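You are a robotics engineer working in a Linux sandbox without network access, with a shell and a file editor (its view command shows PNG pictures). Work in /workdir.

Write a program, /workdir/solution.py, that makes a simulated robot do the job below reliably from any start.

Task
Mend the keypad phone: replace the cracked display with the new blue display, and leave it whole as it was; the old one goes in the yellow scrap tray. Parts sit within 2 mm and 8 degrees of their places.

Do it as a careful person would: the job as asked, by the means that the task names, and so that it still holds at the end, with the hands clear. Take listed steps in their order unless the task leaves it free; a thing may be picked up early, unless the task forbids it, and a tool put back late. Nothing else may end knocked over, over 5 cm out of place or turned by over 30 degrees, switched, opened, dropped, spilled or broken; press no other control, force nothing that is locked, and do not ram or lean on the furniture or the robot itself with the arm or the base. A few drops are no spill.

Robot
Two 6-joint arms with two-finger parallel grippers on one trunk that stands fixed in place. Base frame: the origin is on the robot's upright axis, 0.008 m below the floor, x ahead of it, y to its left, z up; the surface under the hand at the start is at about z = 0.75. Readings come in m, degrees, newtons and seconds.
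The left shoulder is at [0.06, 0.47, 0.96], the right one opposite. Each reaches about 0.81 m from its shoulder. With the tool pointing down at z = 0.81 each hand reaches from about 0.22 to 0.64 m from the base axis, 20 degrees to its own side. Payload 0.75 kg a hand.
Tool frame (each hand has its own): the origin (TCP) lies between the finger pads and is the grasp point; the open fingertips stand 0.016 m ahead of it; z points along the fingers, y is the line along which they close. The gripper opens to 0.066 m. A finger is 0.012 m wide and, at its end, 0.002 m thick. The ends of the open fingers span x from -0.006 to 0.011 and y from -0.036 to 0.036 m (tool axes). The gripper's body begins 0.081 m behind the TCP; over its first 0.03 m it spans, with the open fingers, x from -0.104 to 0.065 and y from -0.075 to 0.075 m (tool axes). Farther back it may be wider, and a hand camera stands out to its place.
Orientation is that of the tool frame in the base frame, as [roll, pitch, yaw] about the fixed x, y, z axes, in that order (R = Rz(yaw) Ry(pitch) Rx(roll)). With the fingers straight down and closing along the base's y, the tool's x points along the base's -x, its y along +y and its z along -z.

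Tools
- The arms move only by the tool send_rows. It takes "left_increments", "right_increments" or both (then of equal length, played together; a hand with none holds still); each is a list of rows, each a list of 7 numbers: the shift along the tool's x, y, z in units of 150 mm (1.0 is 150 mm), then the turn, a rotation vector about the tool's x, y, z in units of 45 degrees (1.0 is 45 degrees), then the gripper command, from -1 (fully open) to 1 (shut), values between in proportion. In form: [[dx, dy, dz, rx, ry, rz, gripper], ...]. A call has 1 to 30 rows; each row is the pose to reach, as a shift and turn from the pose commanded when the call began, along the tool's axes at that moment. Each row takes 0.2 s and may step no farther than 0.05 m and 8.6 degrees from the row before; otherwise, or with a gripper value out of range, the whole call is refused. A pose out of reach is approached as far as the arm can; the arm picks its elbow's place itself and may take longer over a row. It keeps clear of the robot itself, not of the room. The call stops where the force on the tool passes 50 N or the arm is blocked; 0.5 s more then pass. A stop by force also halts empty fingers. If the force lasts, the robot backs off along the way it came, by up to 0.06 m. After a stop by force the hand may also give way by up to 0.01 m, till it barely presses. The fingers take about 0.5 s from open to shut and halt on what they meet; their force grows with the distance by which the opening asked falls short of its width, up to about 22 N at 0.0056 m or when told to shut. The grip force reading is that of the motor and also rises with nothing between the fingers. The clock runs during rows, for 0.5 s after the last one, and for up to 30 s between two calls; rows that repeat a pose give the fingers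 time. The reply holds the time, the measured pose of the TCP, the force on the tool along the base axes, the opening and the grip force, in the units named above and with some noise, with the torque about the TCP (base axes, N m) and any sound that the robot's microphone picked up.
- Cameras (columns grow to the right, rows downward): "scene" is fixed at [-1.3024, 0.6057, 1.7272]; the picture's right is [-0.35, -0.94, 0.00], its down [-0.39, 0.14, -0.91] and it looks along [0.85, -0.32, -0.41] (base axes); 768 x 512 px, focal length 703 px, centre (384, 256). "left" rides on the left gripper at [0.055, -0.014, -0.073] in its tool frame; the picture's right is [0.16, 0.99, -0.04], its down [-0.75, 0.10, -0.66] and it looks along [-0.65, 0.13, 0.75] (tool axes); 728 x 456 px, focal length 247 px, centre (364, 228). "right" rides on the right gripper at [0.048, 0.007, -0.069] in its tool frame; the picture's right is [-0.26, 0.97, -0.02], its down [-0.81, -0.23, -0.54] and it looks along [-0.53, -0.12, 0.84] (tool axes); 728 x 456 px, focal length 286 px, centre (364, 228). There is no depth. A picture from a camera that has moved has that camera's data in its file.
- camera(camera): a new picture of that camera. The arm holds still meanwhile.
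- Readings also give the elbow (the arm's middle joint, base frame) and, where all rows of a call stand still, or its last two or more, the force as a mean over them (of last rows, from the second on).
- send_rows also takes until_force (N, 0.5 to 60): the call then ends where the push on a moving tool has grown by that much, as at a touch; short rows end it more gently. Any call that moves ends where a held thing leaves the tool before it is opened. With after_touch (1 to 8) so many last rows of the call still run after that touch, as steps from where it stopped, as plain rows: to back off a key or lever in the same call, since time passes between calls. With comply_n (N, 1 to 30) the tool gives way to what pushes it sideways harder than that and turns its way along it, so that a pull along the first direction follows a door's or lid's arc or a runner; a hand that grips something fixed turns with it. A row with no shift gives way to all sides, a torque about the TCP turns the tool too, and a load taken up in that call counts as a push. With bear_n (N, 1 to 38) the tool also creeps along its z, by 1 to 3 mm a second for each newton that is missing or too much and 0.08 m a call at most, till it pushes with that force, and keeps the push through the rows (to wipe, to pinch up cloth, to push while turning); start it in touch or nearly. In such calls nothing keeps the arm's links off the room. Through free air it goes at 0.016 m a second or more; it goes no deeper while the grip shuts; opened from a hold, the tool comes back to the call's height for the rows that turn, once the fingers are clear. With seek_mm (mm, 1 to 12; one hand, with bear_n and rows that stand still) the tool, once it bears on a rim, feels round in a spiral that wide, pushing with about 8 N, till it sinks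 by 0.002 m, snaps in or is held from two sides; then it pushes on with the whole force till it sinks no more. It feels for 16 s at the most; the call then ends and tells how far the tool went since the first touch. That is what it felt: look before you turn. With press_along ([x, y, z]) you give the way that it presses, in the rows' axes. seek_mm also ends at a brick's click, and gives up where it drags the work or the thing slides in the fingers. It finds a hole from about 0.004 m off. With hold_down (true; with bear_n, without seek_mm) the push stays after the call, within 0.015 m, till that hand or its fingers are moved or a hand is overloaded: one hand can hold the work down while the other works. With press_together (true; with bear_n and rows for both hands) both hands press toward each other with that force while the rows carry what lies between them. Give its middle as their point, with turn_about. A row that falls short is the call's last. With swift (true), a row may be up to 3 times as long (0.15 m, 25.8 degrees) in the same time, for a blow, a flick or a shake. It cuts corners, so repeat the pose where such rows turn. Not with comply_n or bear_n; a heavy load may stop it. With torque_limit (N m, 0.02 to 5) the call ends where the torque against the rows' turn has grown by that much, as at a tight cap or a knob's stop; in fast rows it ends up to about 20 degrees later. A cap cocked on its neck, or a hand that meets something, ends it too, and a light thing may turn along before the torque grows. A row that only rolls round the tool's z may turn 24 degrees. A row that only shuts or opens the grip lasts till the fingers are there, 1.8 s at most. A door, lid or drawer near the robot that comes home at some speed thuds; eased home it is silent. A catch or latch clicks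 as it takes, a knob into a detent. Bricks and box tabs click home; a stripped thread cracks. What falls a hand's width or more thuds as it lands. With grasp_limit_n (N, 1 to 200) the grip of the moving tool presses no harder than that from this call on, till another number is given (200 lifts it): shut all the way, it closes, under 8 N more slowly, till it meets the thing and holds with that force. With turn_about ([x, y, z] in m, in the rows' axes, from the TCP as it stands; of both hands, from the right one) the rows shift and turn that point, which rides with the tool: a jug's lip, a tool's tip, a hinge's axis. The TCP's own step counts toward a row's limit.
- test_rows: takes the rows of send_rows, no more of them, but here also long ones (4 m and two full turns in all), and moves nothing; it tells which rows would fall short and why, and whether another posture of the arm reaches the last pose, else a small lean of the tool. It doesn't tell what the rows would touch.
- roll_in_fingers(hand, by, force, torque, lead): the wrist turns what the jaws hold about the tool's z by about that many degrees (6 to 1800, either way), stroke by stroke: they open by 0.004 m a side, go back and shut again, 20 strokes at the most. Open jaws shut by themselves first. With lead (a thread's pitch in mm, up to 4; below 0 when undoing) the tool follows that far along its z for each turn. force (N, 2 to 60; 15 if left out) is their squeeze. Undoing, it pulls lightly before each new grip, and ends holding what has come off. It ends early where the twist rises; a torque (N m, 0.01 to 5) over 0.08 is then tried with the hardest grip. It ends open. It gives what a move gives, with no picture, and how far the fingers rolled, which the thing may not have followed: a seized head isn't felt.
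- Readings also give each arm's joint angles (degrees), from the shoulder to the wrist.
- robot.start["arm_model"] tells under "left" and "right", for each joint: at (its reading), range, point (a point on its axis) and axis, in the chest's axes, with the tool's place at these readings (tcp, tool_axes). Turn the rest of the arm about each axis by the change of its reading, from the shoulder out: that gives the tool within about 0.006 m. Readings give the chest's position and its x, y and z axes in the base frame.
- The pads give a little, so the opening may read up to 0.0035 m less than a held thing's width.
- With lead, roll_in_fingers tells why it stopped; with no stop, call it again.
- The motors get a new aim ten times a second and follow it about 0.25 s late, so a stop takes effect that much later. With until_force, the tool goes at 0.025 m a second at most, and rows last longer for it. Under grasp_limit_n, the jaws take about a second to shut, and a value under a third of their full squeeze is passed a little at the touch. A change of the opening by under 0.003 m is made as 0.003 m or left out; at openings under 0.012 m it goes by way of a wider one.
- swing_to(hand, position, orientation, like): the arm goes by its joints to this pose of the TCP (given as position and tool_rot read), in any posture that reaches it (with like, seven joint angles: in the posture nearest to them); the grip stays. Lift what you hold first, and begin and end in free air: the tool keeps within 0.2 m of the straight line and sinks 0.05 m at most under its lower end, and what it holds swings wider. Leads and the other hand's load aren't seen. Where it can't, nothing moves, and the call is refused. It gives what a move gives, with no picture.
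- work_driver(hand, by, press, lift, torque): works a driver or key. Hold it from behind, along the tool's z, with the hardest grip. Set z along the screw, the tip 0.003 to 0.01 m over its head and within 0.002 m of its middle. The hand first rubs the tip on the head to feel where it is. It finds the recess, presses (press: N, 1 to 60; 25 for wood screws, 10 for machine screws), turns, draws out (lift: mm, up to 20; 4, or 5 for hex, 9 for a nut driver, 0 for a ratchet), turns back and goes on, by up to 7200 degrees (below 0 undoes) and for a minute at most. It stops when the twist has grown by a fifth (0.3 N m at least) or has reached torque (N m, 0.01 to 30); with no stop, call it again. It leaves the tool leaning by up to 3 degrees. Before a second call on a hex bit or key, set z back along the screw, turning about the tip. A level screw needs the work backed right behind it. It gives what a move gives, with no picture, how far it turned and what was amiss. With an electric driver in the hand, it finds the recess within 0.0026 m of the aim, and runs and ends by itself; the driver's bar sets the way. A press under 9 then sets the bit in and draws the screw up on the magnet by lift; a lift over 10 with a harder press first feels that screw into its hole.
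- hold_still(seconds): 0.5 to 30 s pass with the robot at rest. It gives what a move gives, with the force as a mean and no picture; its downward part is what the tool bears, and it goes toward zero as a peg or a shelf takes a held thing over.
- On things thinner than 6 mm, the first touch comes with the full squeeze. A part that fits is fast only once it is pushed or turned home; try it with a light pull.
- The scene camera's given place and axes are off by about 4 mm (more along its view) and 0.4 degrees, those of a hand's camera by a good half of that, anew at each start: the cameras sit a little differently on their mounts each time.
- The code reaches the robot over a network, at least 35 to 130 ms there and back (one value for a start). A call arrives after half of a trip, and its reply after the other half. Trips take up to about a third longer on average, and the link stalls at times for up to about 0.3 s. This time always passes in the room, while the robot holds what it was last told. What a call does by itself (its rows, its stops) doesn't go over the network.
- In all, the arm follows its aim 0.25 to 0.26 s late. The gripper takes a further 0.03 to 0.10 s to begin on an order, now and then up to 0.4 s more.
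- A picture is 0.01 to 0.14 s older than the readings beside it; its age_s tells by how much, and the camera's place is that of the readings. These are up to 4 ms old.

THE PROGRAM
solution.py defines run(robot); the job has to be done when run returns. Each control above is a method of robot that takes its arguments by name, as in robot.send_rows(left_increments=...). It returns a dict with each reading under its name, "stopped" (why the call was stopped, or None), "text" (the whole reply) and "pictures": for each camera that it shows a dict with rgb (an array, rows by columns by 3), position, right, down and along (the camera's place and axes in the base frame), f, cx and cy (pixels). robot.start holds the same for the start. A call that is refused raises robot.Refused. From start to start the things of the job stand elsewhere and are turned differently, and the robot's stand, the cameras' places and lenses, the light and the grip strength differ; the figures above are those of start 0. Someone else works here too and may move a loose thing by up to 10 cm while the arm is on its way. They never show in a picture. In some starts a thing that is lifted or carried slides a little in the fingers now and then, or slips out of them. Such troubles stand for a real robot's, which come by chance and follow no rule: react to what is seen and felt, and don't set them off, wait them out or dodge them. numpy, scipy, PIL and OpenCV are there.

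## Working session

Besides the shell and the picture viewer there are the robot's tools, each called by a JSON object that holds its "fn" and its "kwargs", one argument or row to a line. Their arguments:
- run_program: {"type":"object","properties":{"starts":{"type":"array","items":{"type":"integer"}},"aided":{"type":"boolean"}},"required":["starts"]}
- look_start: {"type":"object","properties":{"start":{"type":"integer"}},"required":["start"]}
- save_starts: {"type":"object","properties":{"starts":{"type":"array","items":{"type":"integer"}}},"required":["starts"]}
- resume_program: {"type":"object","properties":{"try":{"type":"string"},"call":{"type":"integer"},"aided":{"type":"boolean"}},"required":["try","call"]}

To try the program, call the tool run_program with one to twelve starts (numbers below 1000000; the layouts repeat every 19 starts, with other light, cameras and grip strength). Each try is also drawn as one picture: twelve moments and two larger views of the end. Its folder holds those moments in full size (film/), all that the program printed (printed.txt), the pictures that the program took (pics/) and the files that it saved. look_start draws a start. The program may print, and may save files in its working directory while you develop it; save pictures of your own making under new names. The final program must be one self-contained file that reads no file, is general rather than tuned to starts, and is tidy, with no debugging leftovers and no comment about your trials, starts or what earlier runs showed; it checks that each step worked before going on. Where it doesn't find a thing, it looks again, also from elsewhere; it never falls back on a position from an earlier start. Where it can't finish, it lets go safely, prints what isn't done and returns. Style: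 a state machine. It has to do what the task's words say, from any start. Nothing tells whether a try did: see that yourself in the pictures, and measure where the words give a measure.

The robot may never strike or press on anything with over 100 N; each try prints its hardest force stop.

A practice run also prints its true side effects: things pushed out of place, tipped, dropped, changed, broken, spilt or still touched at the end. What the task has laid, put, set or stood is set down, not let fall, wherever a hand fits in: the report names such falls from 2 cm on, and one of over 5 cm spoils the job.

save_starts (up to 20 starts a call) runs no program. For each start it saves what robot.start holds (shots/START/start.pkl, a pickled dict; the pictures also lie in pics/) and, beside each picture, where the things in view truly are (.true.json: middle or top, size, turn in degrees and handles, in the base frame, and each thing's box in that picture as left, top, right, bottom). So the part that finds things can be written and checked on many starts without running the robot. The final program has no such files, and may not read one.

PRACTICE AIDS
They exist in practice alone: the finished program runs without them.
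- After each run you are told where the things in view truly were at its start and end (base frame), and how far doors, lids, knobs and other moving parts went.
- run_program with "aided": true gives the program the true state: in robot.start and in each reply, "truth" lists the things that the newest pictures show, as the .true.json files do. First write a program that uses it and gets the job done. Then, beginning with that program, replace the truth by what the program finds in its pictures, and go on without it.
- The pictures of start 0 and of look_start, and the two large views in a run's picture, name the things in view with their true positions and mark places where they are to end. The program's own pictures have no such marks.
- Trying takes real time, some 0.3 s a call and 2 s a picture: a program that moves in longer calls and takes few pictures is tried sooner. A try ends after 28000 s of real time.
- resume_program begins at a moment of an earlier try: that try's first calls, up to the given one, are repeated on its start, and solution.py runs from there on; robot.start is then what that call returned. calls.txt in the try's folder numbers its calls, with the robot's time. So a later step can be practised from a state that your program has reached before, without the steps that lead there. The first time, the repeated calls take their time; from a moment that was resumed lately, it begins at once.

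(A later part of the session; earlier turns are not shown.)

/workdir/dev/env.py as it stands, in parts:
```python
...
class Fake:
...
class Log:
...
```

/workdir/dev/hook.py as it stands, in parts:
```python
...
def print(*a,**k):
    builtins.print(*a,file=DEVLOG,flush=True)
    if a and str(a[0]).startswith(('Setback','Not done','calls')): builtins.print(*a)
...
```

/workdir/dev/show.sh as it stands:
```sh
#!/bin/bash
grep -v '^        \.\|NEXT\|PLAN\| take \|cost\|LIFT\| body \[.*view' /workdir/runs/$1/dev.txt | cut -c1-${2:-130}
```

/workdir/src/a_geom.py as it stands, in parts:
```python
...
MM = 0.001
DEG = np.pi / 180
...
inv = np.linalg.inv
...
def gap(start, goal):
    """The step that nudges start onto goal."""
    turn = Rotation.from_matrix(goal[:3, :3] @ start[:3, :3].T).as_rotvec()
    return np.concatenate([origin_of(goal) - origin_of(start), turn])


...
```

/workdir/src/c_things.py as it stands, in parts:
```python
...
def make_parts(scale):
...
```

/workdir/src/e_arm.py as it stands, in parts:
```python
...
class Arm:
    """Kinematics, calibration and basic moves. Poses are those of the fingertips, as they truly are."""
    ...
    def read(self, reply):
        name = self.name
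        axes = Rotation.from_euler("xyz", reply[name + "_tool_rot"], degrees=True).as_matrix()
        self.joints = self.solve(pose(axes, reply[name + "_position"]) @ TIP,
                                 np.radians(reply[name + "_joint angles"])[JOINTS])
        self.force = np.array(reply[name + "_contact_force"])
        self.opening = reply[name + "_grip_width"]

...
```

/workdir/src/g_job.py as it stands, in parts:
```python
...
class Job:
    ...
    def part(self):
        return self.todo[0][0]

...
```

View /workdir/tmp/m0.png

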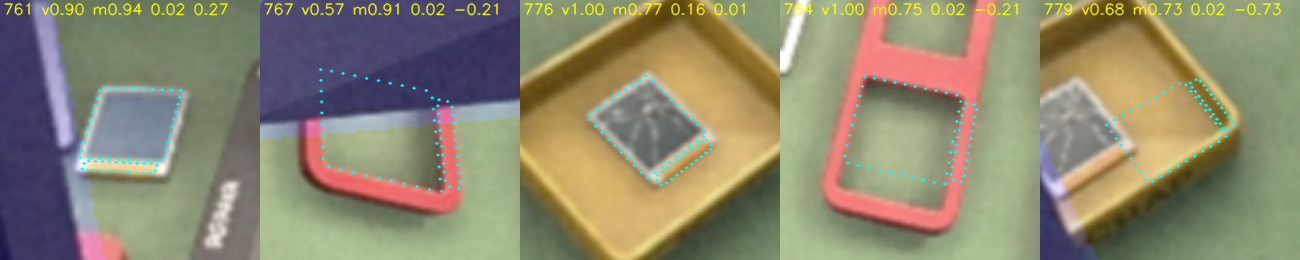

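```bash
cd /workdir/dev; cat > t44.py <<'E'
from env import *
import re as _re
runs=sum((sorted(glob.glob(f'/workdir/runs/{a}_*')) for a in sys.argv[1:]),[])
rows={}
for r in runs:
    L=Log(r.split('/')[-1]); sn=L.d['snaps']; cs=sorted(sn); P0=[sn[c] for c in cs if sn[c]['state']=='SURVEY'][0]['job']['phone']
    txt=open(r+'/dev.txt').read()
    for c in cs:
        if sn[c]['state']!='CHECK': continue
        J=sn[c]['job']; k=J['todo'][0][0][1]; part=make_parts(J['scale'])[k]
        seg=txt[:txt.index(f'#{c} CHECK')]; seg=seg[seg.rindex('INSERT'):]; n=seg.count('peck')
        nxt=txt[txt.index(f'#{c} CHECK'):]; ok='askew' not in nxt[:nxt.index('\n#')]
        f=[f for f in L.fits if f['call']>c and f.get('use')=='check'][0]
        a=Arm(Fake(L.start),J['main'][1],[]); vars(a).update(sn[c]['arms'][a.name])
        e=lambda F: gap(np.eye(4),inv(P0@part.seat)@F)
        p=e(J['phone']@part.seat); q=e(sn[c]['parts'][k]['frame']); w=e(f['frame'])
        rows.setdefault(part.name,[]).append((r[-3:],n,ok,np.r_[p[:3]/MM,p[5]/DEG,q[:3]/MM,q[5]/DEG,w[:3]/MM,w[5]/DEG]))
for n,R in rows.items():
    print(n,'  aim vs calib | released vs calib | check vs calib')
    for s,k,ok,v in R: print('  ',s,k,'ok ' if ok else 'BAD',' | '.join(' '.join('%4.1f'%x for x in v[i:i+4]) for i in (0,4,8)))
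    V=np.array([v for s,k,ok,v in R if ok]); print('   mean',np.round(V.mean(0),1),'\n   std',np.round(V.std(0),1))
E
python t44.py 035 037
```

```text
new display   aim vs calib | released vs calib | check vs calib
   102 1 ok   0.6 -0.1 -0.0  0.0 |  0.8  0.5  0.3  0.2 |  1.1 -0.0 -0.2  0.2
   104 1 ok   0.3 -0.0  0.3 -0.0 |  0.6 -0.1  0.6  0.0 |  0.3 -0.2  0.7 -0.1
   107 1 ok   0.2  0.3  0.3 -0.1 |  0.1  0.5  0.9 -0.2 | -0.1  0.6  0.9 -0.1
   108 1 ok   0.9 -0.5  0.7  0.0 |  1.6 -0.1  0.4  0.3 |  1.4  0.1  0.7  0.0
   109 1 ok   1.0 -0.2  0.9 -0.0 |  1.5 -0.5  0.4 -0.1 |  1.2 -0.3  0.2 -0.1
   110 1 ok   0.6 -0.5  0.4 -0.1 |  1.0 -0.0  0.6 -0.1 |  0.6 -0.4  0.4 -0.2
   101 1 ok   0.8  0.6  0.8  0.0 |  0.8  1.1  0.2  0.1 |  0.6  1.0 -0.1 -0.1
   106 1 ok   0.3 -0.0  0.5  0.1 |  0.7  0.2  0.6  0.4 | -0.1  0.4  1.2  0.0
   111 1 ok   0.2 -0.1  0.6 -0.0 |  0.0 -0.3  0.2  0.1 |  0.3 -0.5  0.8 -0.0
   112 1 ok  -0.3  0.4 -0.5 -0.1 | -0.2  0.1 -0.6 -0.1 |  0.1  0.6 -0.2  0.0
   114 2 ok   0.9 -0.4  1.3 -0.0 |  1.1 -0.4  1.1 -0.1 |  1.0  0.1  1.1 -0.0
   115 1 ok   0.2 -0.1  0.7 -0.0 |  0.6  0.1  0.5 -0.4 |  0.7 -0.1  0.8 -0.4
   117 1 ok   0.8  0.2  1.1  0.1 |  1.1 -0.1  1.1 -0.2 |  0.8  0.2  1.6 -0.0
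   mean [ 0.5 -0.   0.5 -0.   0.7  0.1  0.5 -0.   0.6  0.1  0.6 -0.1] 
   std [0.4 0.3 0.4 0.1 0.5 0.4 0.4 0.2 0.5 0.4 0.5 0.1]
display clamp   aim vs calib | released vs calib | check vs calib
   102 1 ok   0.5 -0.1  0.2  0.0 |  0.7 -0.1 -0.5  0.1 |  0.2 -0.2  0.3  0.2
   104 1 ok   0.2  0.1  0.9 -0.1 |  0.7  0.5 -0.7 -0.2 |  0.4  0.2  0.4 -0.3
   107 1 ok   0.1  0.1  0.7 -0.1 |  0.9  0.1  0.9 -0.1 | -0.3  0.3  1.3 -0.7
   108 1 ok   0.8 -0.3  1.1  0.1 |  1.3 -0.5 -0.4  0.4 |  0.5 -0.2  2.1  0.7
   109 3 ok   0.9 -0.3  1.4  0.0 |  1.2 -0.2  0.4  0.1 |  0.9 -0.1  0.5  0.1
   110 9 ok   0.6 -0.7  0.3 -0.1 |  0.9 -0.1  2.7 -0.2 |  0.1 -0.8  2.2  0.1
   101 2 ok   0.9  0.5  1.1  0.1 |  1.7  0.3  1.6  0.2 |  0.8  0.4  0.5  0.1
   106 1 ok  -0.2  0.3  1.1  0.3 |  0.2  0.1  0.4  0.5 |  0.3  0.1  0.4  0.5
   111 2 ok   0.2 -0.0  0.6 -0.0 |  0.3 -0.3 -0.7 -0.2 |  0.2 -0.1  0.4 -0.2
   112 1 ok  -0.1  0.9 -0.5 -0.1 | -0.6  0.6 -2.1 -0.1 | -0.1  1.2  0.6  0.0
   114 3 ok   0.8 -0.3  1.4  0.0 |  0.7 -0.5 -0.2  0.2 |  0.7 -0.2  0.8  0.2
   115 1 ok   0.7  0.1  0.9 -0.1 |  0.5  0.6 -0.7 -0.0 |  0.7 -0.0  1.9  0.2
   117 2 ok   0.9  0.1  1.4  0.2 |  1.0 -0.3 -0.1  0.4 |  0.6 -0.0  0.7  0.3
   mean [0.5 0.  0.8 0.  0.7 0.  0.  0.1 0.4 0.  0.9 0.1] 
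   std [0.4 0.4 0.5 0.1 0.6 0.4 1.2 0.2 0.4 0.4 0.7 0.3]
keypad   aim vs calib | released vs calib | check vs calib
   102 3 ok   0.6 -0.3 -0.2  0.0 |  0.5 -0.3 -0.8 -0.0 |  0.5 -0.2 -0.6 -0.2
   104 1 ok  -0.0  0.6 -0.1 -0.8 |  0.2  0.2  0.4 -1.1 | -0.1 -0.2  0.7 -1.1
   107 9 BAD  0.1  0.9  0.5 -1.0 |  0.3  0.5  2.8 -1.0 | -0.3  0.5  1.8 -1.4
   107 6 ok  -0.1  0.8  0.4 -0.8 | -0.1 -0.4  1.0 -0.6 | -0.2 -0.4  0.6 -0.7
   108 4 ok   0.2 -1.4 -0.1  0.9 |  1.1 -0.5  0.2  0.7 |  0.4 -0.4  0.1  0.9
   109 1 ok   1.4 -0.0  1.0 -0.0 |  1.2 -0.1  0.8 -0.3 |  0.9  0.4  0.8 -0.4
   110 2 ok   0.1  0.7  0.4 -0.8 |  0.4  0.9  1.0 -0.7 | -0.1 -0.1 -0.0  0.0
   101 1 ok   0.7  0.1 -0.2  0.3 |  0.7  0.8  0.0  0.0 |  0.4  0.2 -0.2  0.1
   106 9 BAD -0.8 -0.2 -1.4  0.5 | -0.3 -0.0  1.7  0.3 | -0.1  0.4  0.9 -0.3
   106 9 BAD -0.6 -0.3 -1.5  0.5 | -0.5 -0.2  0.4  0.4 | -0.5  0.1  1.0  0.7
   106 9 ok  -0.4 -0.3 -0.7  0.5 | -0.3  0.5  0.7  0.3 | -0.3  0.3  0.9  0.1
   111 2 ok  -0.0 -0.2 -0.1  0.1 | -0.1  0.2 -0.1 -0.1 | -0.2  0.1  0.5 -0.2
   112 1 ok  -0.7 -0.6 -0.7  0.3 | -0.2 -0.2 -0.9  0.4 | -0.3 -0.1 -0.1  0.2
   114 9 ok   0.5 -1.2 -0.9  0.6 |  0.3 -0.1  0.8  0.5 |  0.7  0.1  0.3  0.6
   115 5 ok   0.5 -0.3 -0.4  0.4 |  0.4 -0.1  0.1  0.1 |  0.3 -0.5  0.8 -0.2
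   117 2 ok   0.5 -0.2  0.9  0.3 |  0.3 -0.0  1.5  0.4 |  0.0 -0.1  0.9  0.2
   mean [ 0.3 -0.2 -0.   0.1  0.3  0.1  0.3 -0.   0.1 -0.1  0.4 -0.1] 
   std [0.5 0.6 0.6 0.5 0.4 0.4 0.7 0.5 0.4 0.3 0.5 0.5]
front cover   aim vs calib | released vs calib | check vs calib
   102 1 ok  -0.3 -0.2  0.2  0.0 |  0.2  0.2 -0.5  0.2 |  0.4 -0.1  0.0  0.2
   104 1 ok   0.1  0.0  0.4 -0.3 |  0.4  0.1 -0.5 -0.3 |  0.0 -0.1  0.3 -0.3
   107 1 ok  -0.2  0.1  0.2 -0.7 |  0.2  0.1  0.3 -0.8 |  0.1  0.0  0.4 -0.6
   108 1 ok   0.3 -0.7  0.4  0.8 |  0.8 -0.5  0.2  0.9 |  0.4 -0.3  0.5  0.9
   109 1 ok   0.9  0.3  0.8  0.1 |  1.3 -0.6  0.3  0.1 |  0.3 -0.0  0.8  0.0
   110 1 ok  -0.1  0.4 -0.0 -0.7 |  0.2 -0.1 -0.2 -0.6 |  0.1 -0.3  0.3 -0.6
   101 6 BAD  0.5  0.2 -0.1  0.2 |  1.3  0.3  1.3  0.1 |  0.3  0.5  1.7 -2.4
   101 4 BAD  0.7  0.5  0.0 -0.0 |  1.3  0.2  1.2  0.1 |  0.5  0.1  2.1 -1.7
   101 1 ok   1.0  0.7  0.5  0.0 |  1.2  0.2  1.0  0.0 |  0.9  0.1  1.7 -1.4
   106 1 ok  -0.1 -0.3  0.1  0.5 | -0.8  0.0 -3.0  0.8 | -0.3  0.1  0.4  0.7
   111 1 ok  -0.0 -0.0  0.3  0.0 | -0.1 -0.2 -0.3  0.0 | -0.5  0.1  2.1 -0.1
   112 4 ok  -0.4 -0.2 -0.1  0.3 | -0.6 -0.3 -0.7  0.4 | -0.3  0.4  0.8 -0.1
   114 1 ok   0.9 -0.3 -0.2  0.2 |  0.9 -0.3  1.1  0.3 |  0.4 -0.1  0.6  0.3
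   115 1 ok   0.5 -0.2  0.1  0.5 | -0.1  0.2  0.1  0.4 | -0.3  0.2  0.5  0.3
   117 1 ok   0.5 -0.2  0.5  0.3 |  1.0  0.3  1.2  0.3 |  0.2  0.2  1.0  0.3
   mean [ 0.2 -0.   0.2  0.1  0.4 -0.1 -0.1  0.1  0.1  0.   0.7 -0. ] 
   std [0.5 0.3 0.3 0.4 0.6 0.3 1.  0.5 0.4 0.2 0.6 0.6]
```

```bash
cd /workdir && wc -l src/*.py && cat dev/build.sh dev/ed.py dev/show.sh
```

```text
   97 src/a_geom.py
   75 src/b_shapes.py
   64 src/c_things.py
  178 src/d_view.py
  338 src/e_arm.py
   83 src/f_table.py
  575 src/g_job.py
 1410 total
#!/bin/bash
# build.sh            -> final solution.py (lines marked #DEV dropped); build.sh x0 -> dev build with dev/hook.py + dev/x0.py
cd /workdir
if [ -z "$1" ]; then cat src/[a-z]_*.py | grep -v '#DEV' > solution.py; else cat src/[a-z]_*.py dev/hook.py dev/$1.py > solution.py; fi
python -m py_compile solution.py && wc -l solution.py
def sub(p,a,b,n=1):
    p='/workdir/'+{'job':'src/g_job.py','arm':'src/e_arm.py','view':'src/d_view.py','things':'src/c_things.py','table':'src/f_table.py','geom':'src/a_geom.py','shapes':'src/b_shapes.py','hook':'dev/hook.py'}.get(p,p)
    s=open(p).read(); assert a in s,(p,a); open(p,'w').write(s.replace(a,b) if n==0 else s.replace(a,b,n))
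#!/bin/bash
grep -v '^        \.\|NEXT\|PLAN\| take \|cost\|LIFT\| body \[.*view' /workdir/runs/$1/dev.txt | cut -c1-${2:-130}
```

```bash
cd /workdir && ls src && cat src/*arm*.py
```

```text
a_geom.py
b_shapes.py
c_things.py
d_view.py
e_arm.py
f_table.py
g_job.py
# ---------------------------------------------------------------- an arm

JOINTS = [0, 1, 3, 4, 5, 6]
FULL_OPENING = 0.066
TIP = shift(3.0 * MM, 0, 15.1 * MM)          # the hand's frame: between the very ends of the fingers
DOWN = spin(y=np.pi)
GRIPPER_CORNERS = np.array([(-107, 0, -110), (62, 0, -110), (35, 75, -110), (35, -75, -110)]) * MM
TRUNK_FRONT, TRUNK_TOP = 0.175, 0.84
# Calibration: joint offsets, sag under gravity, and the camera's error on its mount.
CALIBRATION_SPREAD = np.array([2 * DEG] * 6 + [1 * DEG] * 3 + [3 * MM] * 3 + [0.3 * DEG] * 3)
# A joint comes to rest about DROOP off its aim, and short of it by PLAY in the direction it was going.
DROOP = np.radians([0, 0.7, -0.2, 0, 0.1, 0])
PLAY = np.radians([0.13, 0.8, 0.25, 0.22, 0.2, 0.2])
STIFFNESS = np.array([150, 300, 250, 100, 200, 10])     # N m per radian
# Turns per metre of rise for the joints that an upright move would leave idle within their play.
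IDLE_TURNS = np.radians([16, 0, -40, 0, 0, 24])
RUN_UP = 14 * MM
STEP = 2 * MM


def box_edges(low, high):
    """Points along the edges of a box."""
    grid = np.array(list(itertools.product(*map(np.linspace, low, high, np.int32((high - low) / 0.02) + 2))))
    return grid[np.sum((grid == low) | (grid == high), axis=1) >= 2]


class Arm:
    """Kinematics, calibration and basic moves. Poses are those of the fingertips, as they truly are."""

    def __init__(self, robot, name, sounds):
        self.robot, self.name, self.sounds = robot, name, sounds
        start = robot.start
        model = start["arm_model"][name]
        chest = pose(square_axes(start["chest axes"]), start["chest position"])
        axes = np.array(model["axis"])[JOINTS] @ chest[:3, :3].T
        self.axes = axes / norm(axes, axis=1, keepdims=True)
        self.pivots = carried(chest, np.array(model["point"])[JOINTS])
        self.limits = np.radians(model["range"])[JOINTS]
        self.zero = np.radians(model["at"])[JOINTS]
        self.rest = chest @ pose(square_axes(model["tool_axes"]), model["tcp"]) @ TIP
        self.wrist = carried(inv(self.rest), self.pivots[4:5])
        self.length = norm(self.pivots[2] - self.pivots[1]) + norm(self.pivots[4] - self.pivots[2])
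        self.calibration, self.base = np.zeros(15), np.eye(4)
        self.joints = self.zero
        self.read(start)
        self.aim, self.grip, self.droop = self.joints, -1.0, DROOP
        self.goal = self.foot = self.rise = self.give = None
        self.mount = inv(self.forward(self.joints)) @ camera_frame(start["pictures"][name])

    # Kinematics

    def forward(self, joints):
        turns = rotation((joints - self.zero)[..., None] * self.axes)
        links = pose(turns, self.pivots - np.einsum("...ij,...j->...i", turns, self.pivots))
        hand = self.rest
        for joint in range(5, -1, -1):
            hand = links[..., joint, :, :] @ hand
        return hand

    def jacobian(self, joints):
        hands = self.forward(joints + 1e-5 * np.eye(7, 6))
        turns = Rotation.from_matrix(hands[:6, :3, :3] @ hands[6, :3, :3].T).as_rotvec()
        return np.hstack([origin_of(hands[:6]) - origin_of(hands[6]), turns]).T * 1e5

    def solve(self, hand, joints):
        for _ in range(30):
            error = gap(self.forward(joints), hand)
            if np.abs(error).max() < 1e-6:
                break
            slope = self.jacobian(joints)
            step = np.linalg.solve(slope.T @ slope + 1e-4 * np.eye(6), slope.T @ error)
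            joints = joints + step * min(1, 0.25 / (np.abs(step[:5]).max() + 1e-9))
        return np.append(joints[:5], wrapped(joints[5]))

    def sag(self, joints, calibration):
        levers = np.sin(np.cumsum(joints[..., [1, 2, 4]], -1))
        moments = levers @ [[0.7, 0, 0], [0.5, 1, 0], [0.1, 0.2, 1]]
        return calibration[:6] + (moments * calibration[6:9]) @ np.eye(6)[[1, 2, 4]]

    def hand_at(self, joints):
        return self.base @ self.forward(joints + self.sag(joints, self.calibration))

    def joints_for(self, hand, near=None):
        near = self.joints if near is None else near
        true = self.solve(inv(self.base) @ hand, near)
        return true - self.sag(true - self.sag(true, self.calibration), self.calibration)

    def eye_in_hand(self, calibration=None):
        calibration = self.calibration if calibration is None else calibration
        return nudged(self.mount, calibration[..., 9:])

    @property
    def hand(self):
        return self.hand_at(self.joints)

    @property
    def shoulder(self):
        return carried(self.base, self.pivots)[1]

    def spare_reach(self, hand):
        return self.length - norm(carried(hand, self.wrist)[..., 0, :] - self.shoulder, axis=-1)

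    def strain(self, hands):
        """How awkward each of these poses is for fine work; infinite where it can't be done."""
        outward = (origin_of(hands) - self.shoulder)[..., :2]
        twist = np.abs(wrapped(np.arctan2(-hands[..., 1, 0], -hands[..., 0, 0])
                               - np.arctan2(outward[..., 1], outward[..., 0])))
        spare = self.spare_reach(hands)
        clear = carried(hands, GRIPPER_CORNERS)[..., 0].min(-1) > TRUNK_FRONT + 15 * MM
        return np.where(clear & (spare > 20 * MM) & (twist < 163 * DEG),
                        (40 * MM / np.maximum(spare, MM)) ** 2 + (1 + hands[..., 0, 0]), np.inf)

    def boxes(self):
        """The low and high corners of boxes round the hand's fingers, camera, rail, motor, bracket and wrist."""
        half, eye = self.opening / MM / 2, origin_of(self.mount) / MM
        return np.array([[(-23, -half - 26, -92), (18, half + 26, -50)], [eye - 12, eye + (12, 12, 5)],
                         [(-22, -75, -111), (18, 75, -91)], [(-42, -16, -150), (10, 16, -111)],
                         [(-113, -21, -146), (-50, 21, -105)], [(-28, -28, -235), (26, 28, -150)]]) * MM

    def elbow_room(self, hands, other, floor):
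        """For each pose, how far the hand stays from the other hand, from the trunk and above a floor."""
        points = carried(hands, np.vstack([box_edges(*box) for box in self.boxes()]))
        theirs = carried(inv(other.hand), points)
        gaps = [np.maximum(low - theirs, theirs - high).max(-1) for low, high in other.boxes()]
        trunk = np.maximum(points[..., 0] - TRUNK_FRONT, points[..., 2] - TRUNK_TOP)
        if hands.ndim == 2: print('    room', np.min(gaps) / MM // 1, trunk.min() / MM // 1, (points[..., 2].min() - floor) / MM // 1)  #DEV
        return np.min(gaps + [trunk - 5 * MM, points[..., 2] - floor], axis=(0, -1))

    def way_beside(self, other, point, floor):
        """Poses that bring the fingertips in from the side and down on a point under the other hand, or None."""
        angles = list(itertools.product(range(-90, 91, 10), range(-60, -34, 5), range(-30, 31, 15)))
        ends = pose(Rotation.from_euler("ZYZ", angles, degrees=True).as_matrix(), point) @ DOWN
        ends = ends[self.spare_reach(ends) > 20 * MM]
        stops = np.array([(0, 130, 30), (0, 85, 25), (0, 40, 22), (0, 0, 20), (0, 0, 0)]) * MM
        stops = pose(origin=stops * [1, np.sign(self.shoulder[1]), 1])
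        rooms = np.min([self.elbow_room(stop @ ends, other, floor) for stop in stops], axis=0)
        options = []
        for end, room in zip(ends[rooms > 0], rooms[rooms > 0]):
            joints = self.joints_for(end)
            free = np.min(np.diff(self.limits)[:, 0] / 2 - np.abs(joints - self.limits.mean(1)))
            margins = np.array([room / (3 * MM), free / DEG - 1, joints[4] / DEG / 3 - 3, 15 - abs(joints[3]) / DEG / 10])
            if margins.min() > 0:
                options.append((np.sum(margins ** -2), end))
        for _, end in sorted(options, key=lambda option: option[0])[:40]:
            aims = np.array([self.joints_for(stop @ end) - self.droop for stop in (*stops, shift(z=-8 * MM))])
            if self.allowed(self.rows(self.forward(self.aim), self.forward(aims))):
                print('    brace', np.round(Rotation.from_matrix((end @ DOWN)[:3, :3]).as_euler('ZYZ', degrees=True) * [1, -1, 1] + [180, 0, 180] + 180) % 360 - 180, 'cost %.2f' % _, 'rank', sum(o[0] < _ for o in options), np.round(self.joints_for(end) / DEG)); self.elbow_room(end, other, floor)  #DEV
                return stops @ end
        return None

    # Talking to the robot

    def read(self, reply):
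        name = self.name
        axes = Rotation.from_euler("xyz", reply[name + "_tool_rot"], degrees=True).as_matrix()
        self.joints = self.solve(pose(axes, reply[name + "_position"]) @ TIP,
                                 np.radians(reply[name + "_joint angles"])[JOINTS])
        self.force = np.array(reply[name + "_contact_force"])
        self.opening = reply[name + "_grip_width"]

    def listen(self, reply):
        self.sounds += re.findall("snap|pop", str(reply.get("heard")))

    def look(self):
        reply = self.robot.camera(camera=self.name)
        self.listen(reply)
        return View(self, reply["pictures"][self.name])

    def rows(self, start, hands):
        steps = TIP @ inv(start) @ hands @ inv(TIP)
        turns = Rotation.from_matrix(steps[:, :3, :3]).as_rotvec() / (45 * DEG)
        return {self.name + "_increments": np.c_[origin_of(steps) / 0.15, turns, [self.grip] * len(steps)].tolist()}

    def allowed(self, rows):
        return "every row is in reach" in self.robot.test_rows(**rows)["text"]

    def send(self, hands, aim):
        """Run through these poses, one a row; the last belongs to the joint angles aim."""
        last = self.forward(self.aim)
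        chunks = np.array_split(np.array(hands), (len(hands) + 21) // 22)
        if not all(self.allowed(self.rows(last, chunk)) for chunk in chunks):
            raise Setback(f"the {self.name} arm can't reach there")
        for chunk in chunks:
            reply = self.robot.send_rows(**self.rows(last, chunk))
            self.read(reply)
            self.listen(reply)
            if reply["stopped"] or "out of reach" in reply["text"]:
                self.aim = self.joints
                raise Setback(f"the {self.name} arm was stopped: {reply['stopped'] or 'out of reach'}")
            last = chunk[-1]
        self.aim = aim

    # Moves

    def steer(self, *aims):
        """Run through these joint aims, one a row; a long step is cut into several."""
        rows = []
        for last, aim in zip((self.aim,) + aims, aims):
            step = gap(self.forward(last), self.forward(aim))
            rows.extend(np.linspace(last, aim, int(max(norm(step[:3]) / 0.04, norm(step[3:]) / (7 * DEG))) + 2)[1:])
        self.send(self.forward(np.array(rows)), aims[-1])

    def glide(self, aim, pace):
        """Go straight to new joint aims, pace metres a row, turning the wrist the way its limits allow."""
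        ends = origin_of(self.forward(np.array([self.aim, aim])))
        axes = self.forward(np.linspace(self.aim, aim, 21))[:, :3, :3]
        turn = 20 * Rotation.from_matrix(axes[1:] @ np.swapaxes(axes[:-1], 1, 2)).magnitude().max()
        count = int(max(norm(ends[1] - ends[0]) / pace, turn / (7 * DEG))) + 2
        hands = pose(self.forward(np.linspace(self.aim, aim, count))[:, :3, :3], np.linspace(*ends, count))
        self.send(list(hands[1:]) + [hands[-1]], aim)

    def go(self, hand, pace=0.03):
        """Go to a pose, to within a few mm."""
        if self.spare_reach(hand) < 5 * MM:
            raise Setback(f"the {self.name} arm can't reach there")
        goal = self.joints_for(hand)
        aim = goal - self.droop + np.clip(goal - self.joints, -PLAY, PLAY)
        self.glide(np.clip(aim, self.limits[:, 0] + DEG, self.limits[:, 1] - DEG), pace)

    def set_fingers(self, opening):
        self.grip = float(np.clip(1 - 2 * opening / FULL_OPENING, -1, 1))
        self.steer(*[self.aim] * 4)

    # Fine moves, along the upright line through a goal

    def aim_at(self, goal):
        self.goal, self.foot = goal, self.joints_for(goal)
        slope = self.jacobian(self.foot)
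        self.give = slope[2] / STIFFNESS
        self.rise = IDLE_TURNS.copy()
        self.rise[[1, 3, 4]] = np.linalg.solve(slope[:3, [1, 3, 4]], [0, 0, 1] - slope[:3] @ IDLE_TURNS)
        if tilt_of(goal @ DOWN) > 35 * DEG or norm(slope[3:] @ self.rise) > 0.2 * DEG / MM:
            self.rise = np.linalg.solve(slope, np.eye(6)[2])

    @property
    def height(self):
        return self.hand[2, 3] - self.goal[2, 3]

    @property
    def off_line(self):
        return norm(gap(self.hand, self.goal)[:2])

    def on_line(self, height, way):
        """The aim that brings the hand to this height, going up (way 1) or down (way -1)."""
        return self.foot + height * self.rise - self.droop + way * PLAY * np.sign(self.rise)

    def settle(self, height, tolerance, tries=6):
        """Come down to this height, the same way each time, and learn the droop until the line is met."""
        for attempt in range(tries):
            if self.off_line > 5 * MM or abs(self.height - height) > RUN_UP:
                self.glide(self.on_line(height + RUN_UP, 1), 0.02)
            self.steer(*[self.on_line(height + share * RUN_UP, 1) for share in (0.3, 0.7, 1)],
                       *[self.on_line(height + share * RUN_UP, -1) for share in np.linspace(1, 0, 8)])
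            error = self.joints - self.foot - height * self.rise
            self.droop = self.droop + np.clip(error, -DEG, DEG) * (0.7 if self.off_line > 1.5 * MM else 0.3)
            dbg('settle', self, height)  #DEV
            if self.off_line < tolerance * (1 + attempt / tries) and abs(self.height - height) < 2 * MM:
                break

    def creep(self, height, force):
        """Go to this height in short steps, leaning straight on what is in the way with up to this force."""
        way, effort = np.sign(height - self.height), 0.0
        while way * (height - self.height) > 0.6 * MM and effort < force + 5:
            start = self.height
            step = min(way * (height - start) / 2, STEP)
            self.steer(self.on_line(start + way * step, way) + way * effort * self.give)
            dbg('creep %.1f' % effort, self, start + way * step)  #DEV
            if way * (self.height - start) > 0.25 * MM:
                effort *= 0.8
            elif -way * self.force[2] < force:
                effort += 0.6 + min(effort / 2, 2.5)
            else:
                break

    def ease(self):
        """Take the push off the hand where it stands."""
        self.steer(self.joints - self.droop - 0.5 * PLAY * np.sign(self.rise))

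    def vantage(self, point, distance, yaw, lean=0.0, roll=0.0):
        """A pose that shows the point between the fingertips; it leans back as far as reach demands."""
        eye = origin_of(self.eye_in_hand())
        ahead = eye + ([6 * MM, 0, 0] - eye) * (1 - distance / eye[2])
        hand = spin(z=yaw) @ spin(x=roll) @ spin(y=-lean) @ DOWN @ shift(*-ahead)
        axis = np.cross(point - self.shoulder, [0, 0, 1])
        for tilt in np.arange(0, 45, 2) * DEG:
            leaning = pose(rotation(axis / norm(axis) * tilt), point) @ hand
            if self.spare_reach(leaning) > 25 * MM:
                break
        return leaning

    # Calibration

    def finger_edges(self, views):
        """The open fingers' outline, which stands out in the mean of several views."""
        mean = copy.copy(views[0])
        mean.rgb = np.mean([view.rgb for view in views], axis=0)
        mean.log, mean.clear = np.log(mean.rgb + LOG_FLOOR), np.ones_like(mean.clear)
        shape = finger_shape(mean.opening)
        offsets = np.array(list(itertools.product(range(-6, 7), range(-6, 7), range(-14, 15, 2)))) * MM
        frames = mean.eye @ pose(origin=offsets) @ inv(mean.eye) @ mean.hand
        guess = frames[mean.likeness(shape, frames, 2.0).argmax()]
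        sighting = mean.fit(shape, guess, (3 * MM, 3 * MM, 0.4 * DEG, 0.4 * DEG), (3, 2, 2))
        if not sighting:
            raise Setback(f"the {self.name} camera doesn't show its fingers clearly")
        return mean.edges(shape, sighting.frame, 2)[0]

    def calibrate(self, views, frames, shape):
        """Adjust joints and camera until all views agree on one level shape. Gives its pose and growth."""
        edges = [view.edges(shape, frame, 2)[0] for view, frame in zip(views, frames)]
        fingers = self.finger_edges(views)
        joints = np.array([view.joints for view in views])
        start = levelled(inv(self.base) @ frames[-1])

        def unpack(values):
            calibration, step, growth, wobble = np.split(values, [15, 19, 21])
            frame = nudged(start, np.r_[step[:3], 0, 0, step[3]])
            return calibration, frame, 1 + growth[[0, 0, 1]], wobble.reshape(-1, 6)

        def misses(values):
            calibration, frame, growth, wobble = unpack(values)
            eye = self.eye_in_hand(calibration)
            eyes = inv(frame) @ self.forward(joints + self.sag(joints, calibration) + wobble) @ eye
            return np.concatenate([e.misses(at, growth) for e, at in zip(edges, eyes)] + [fingers.misses(eye)])

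        spread = np.r_[CALIBRATION_SPREAD, [0.1] * 6, [0.06 * DEG] * joints.size]
        values = np.r_[self.calibration, np.zeros(len(spread) - 15)]
        for width in (200, 1):
            values = robust_fit(misses, values, spread, width, 3)
        if np.median(np.abs(misses(values))) > 0.6:
            raise Setback(f"the views of the {self.name} camera don't agree")
        self.calibration, frame, growth, _ = unpack(values)
        self.residual = np.median(np.abs(misses(values)))  #DEV
        self.base = np.eye(4)
        for view in views:
            view.refresh()
        return frame, growth
```

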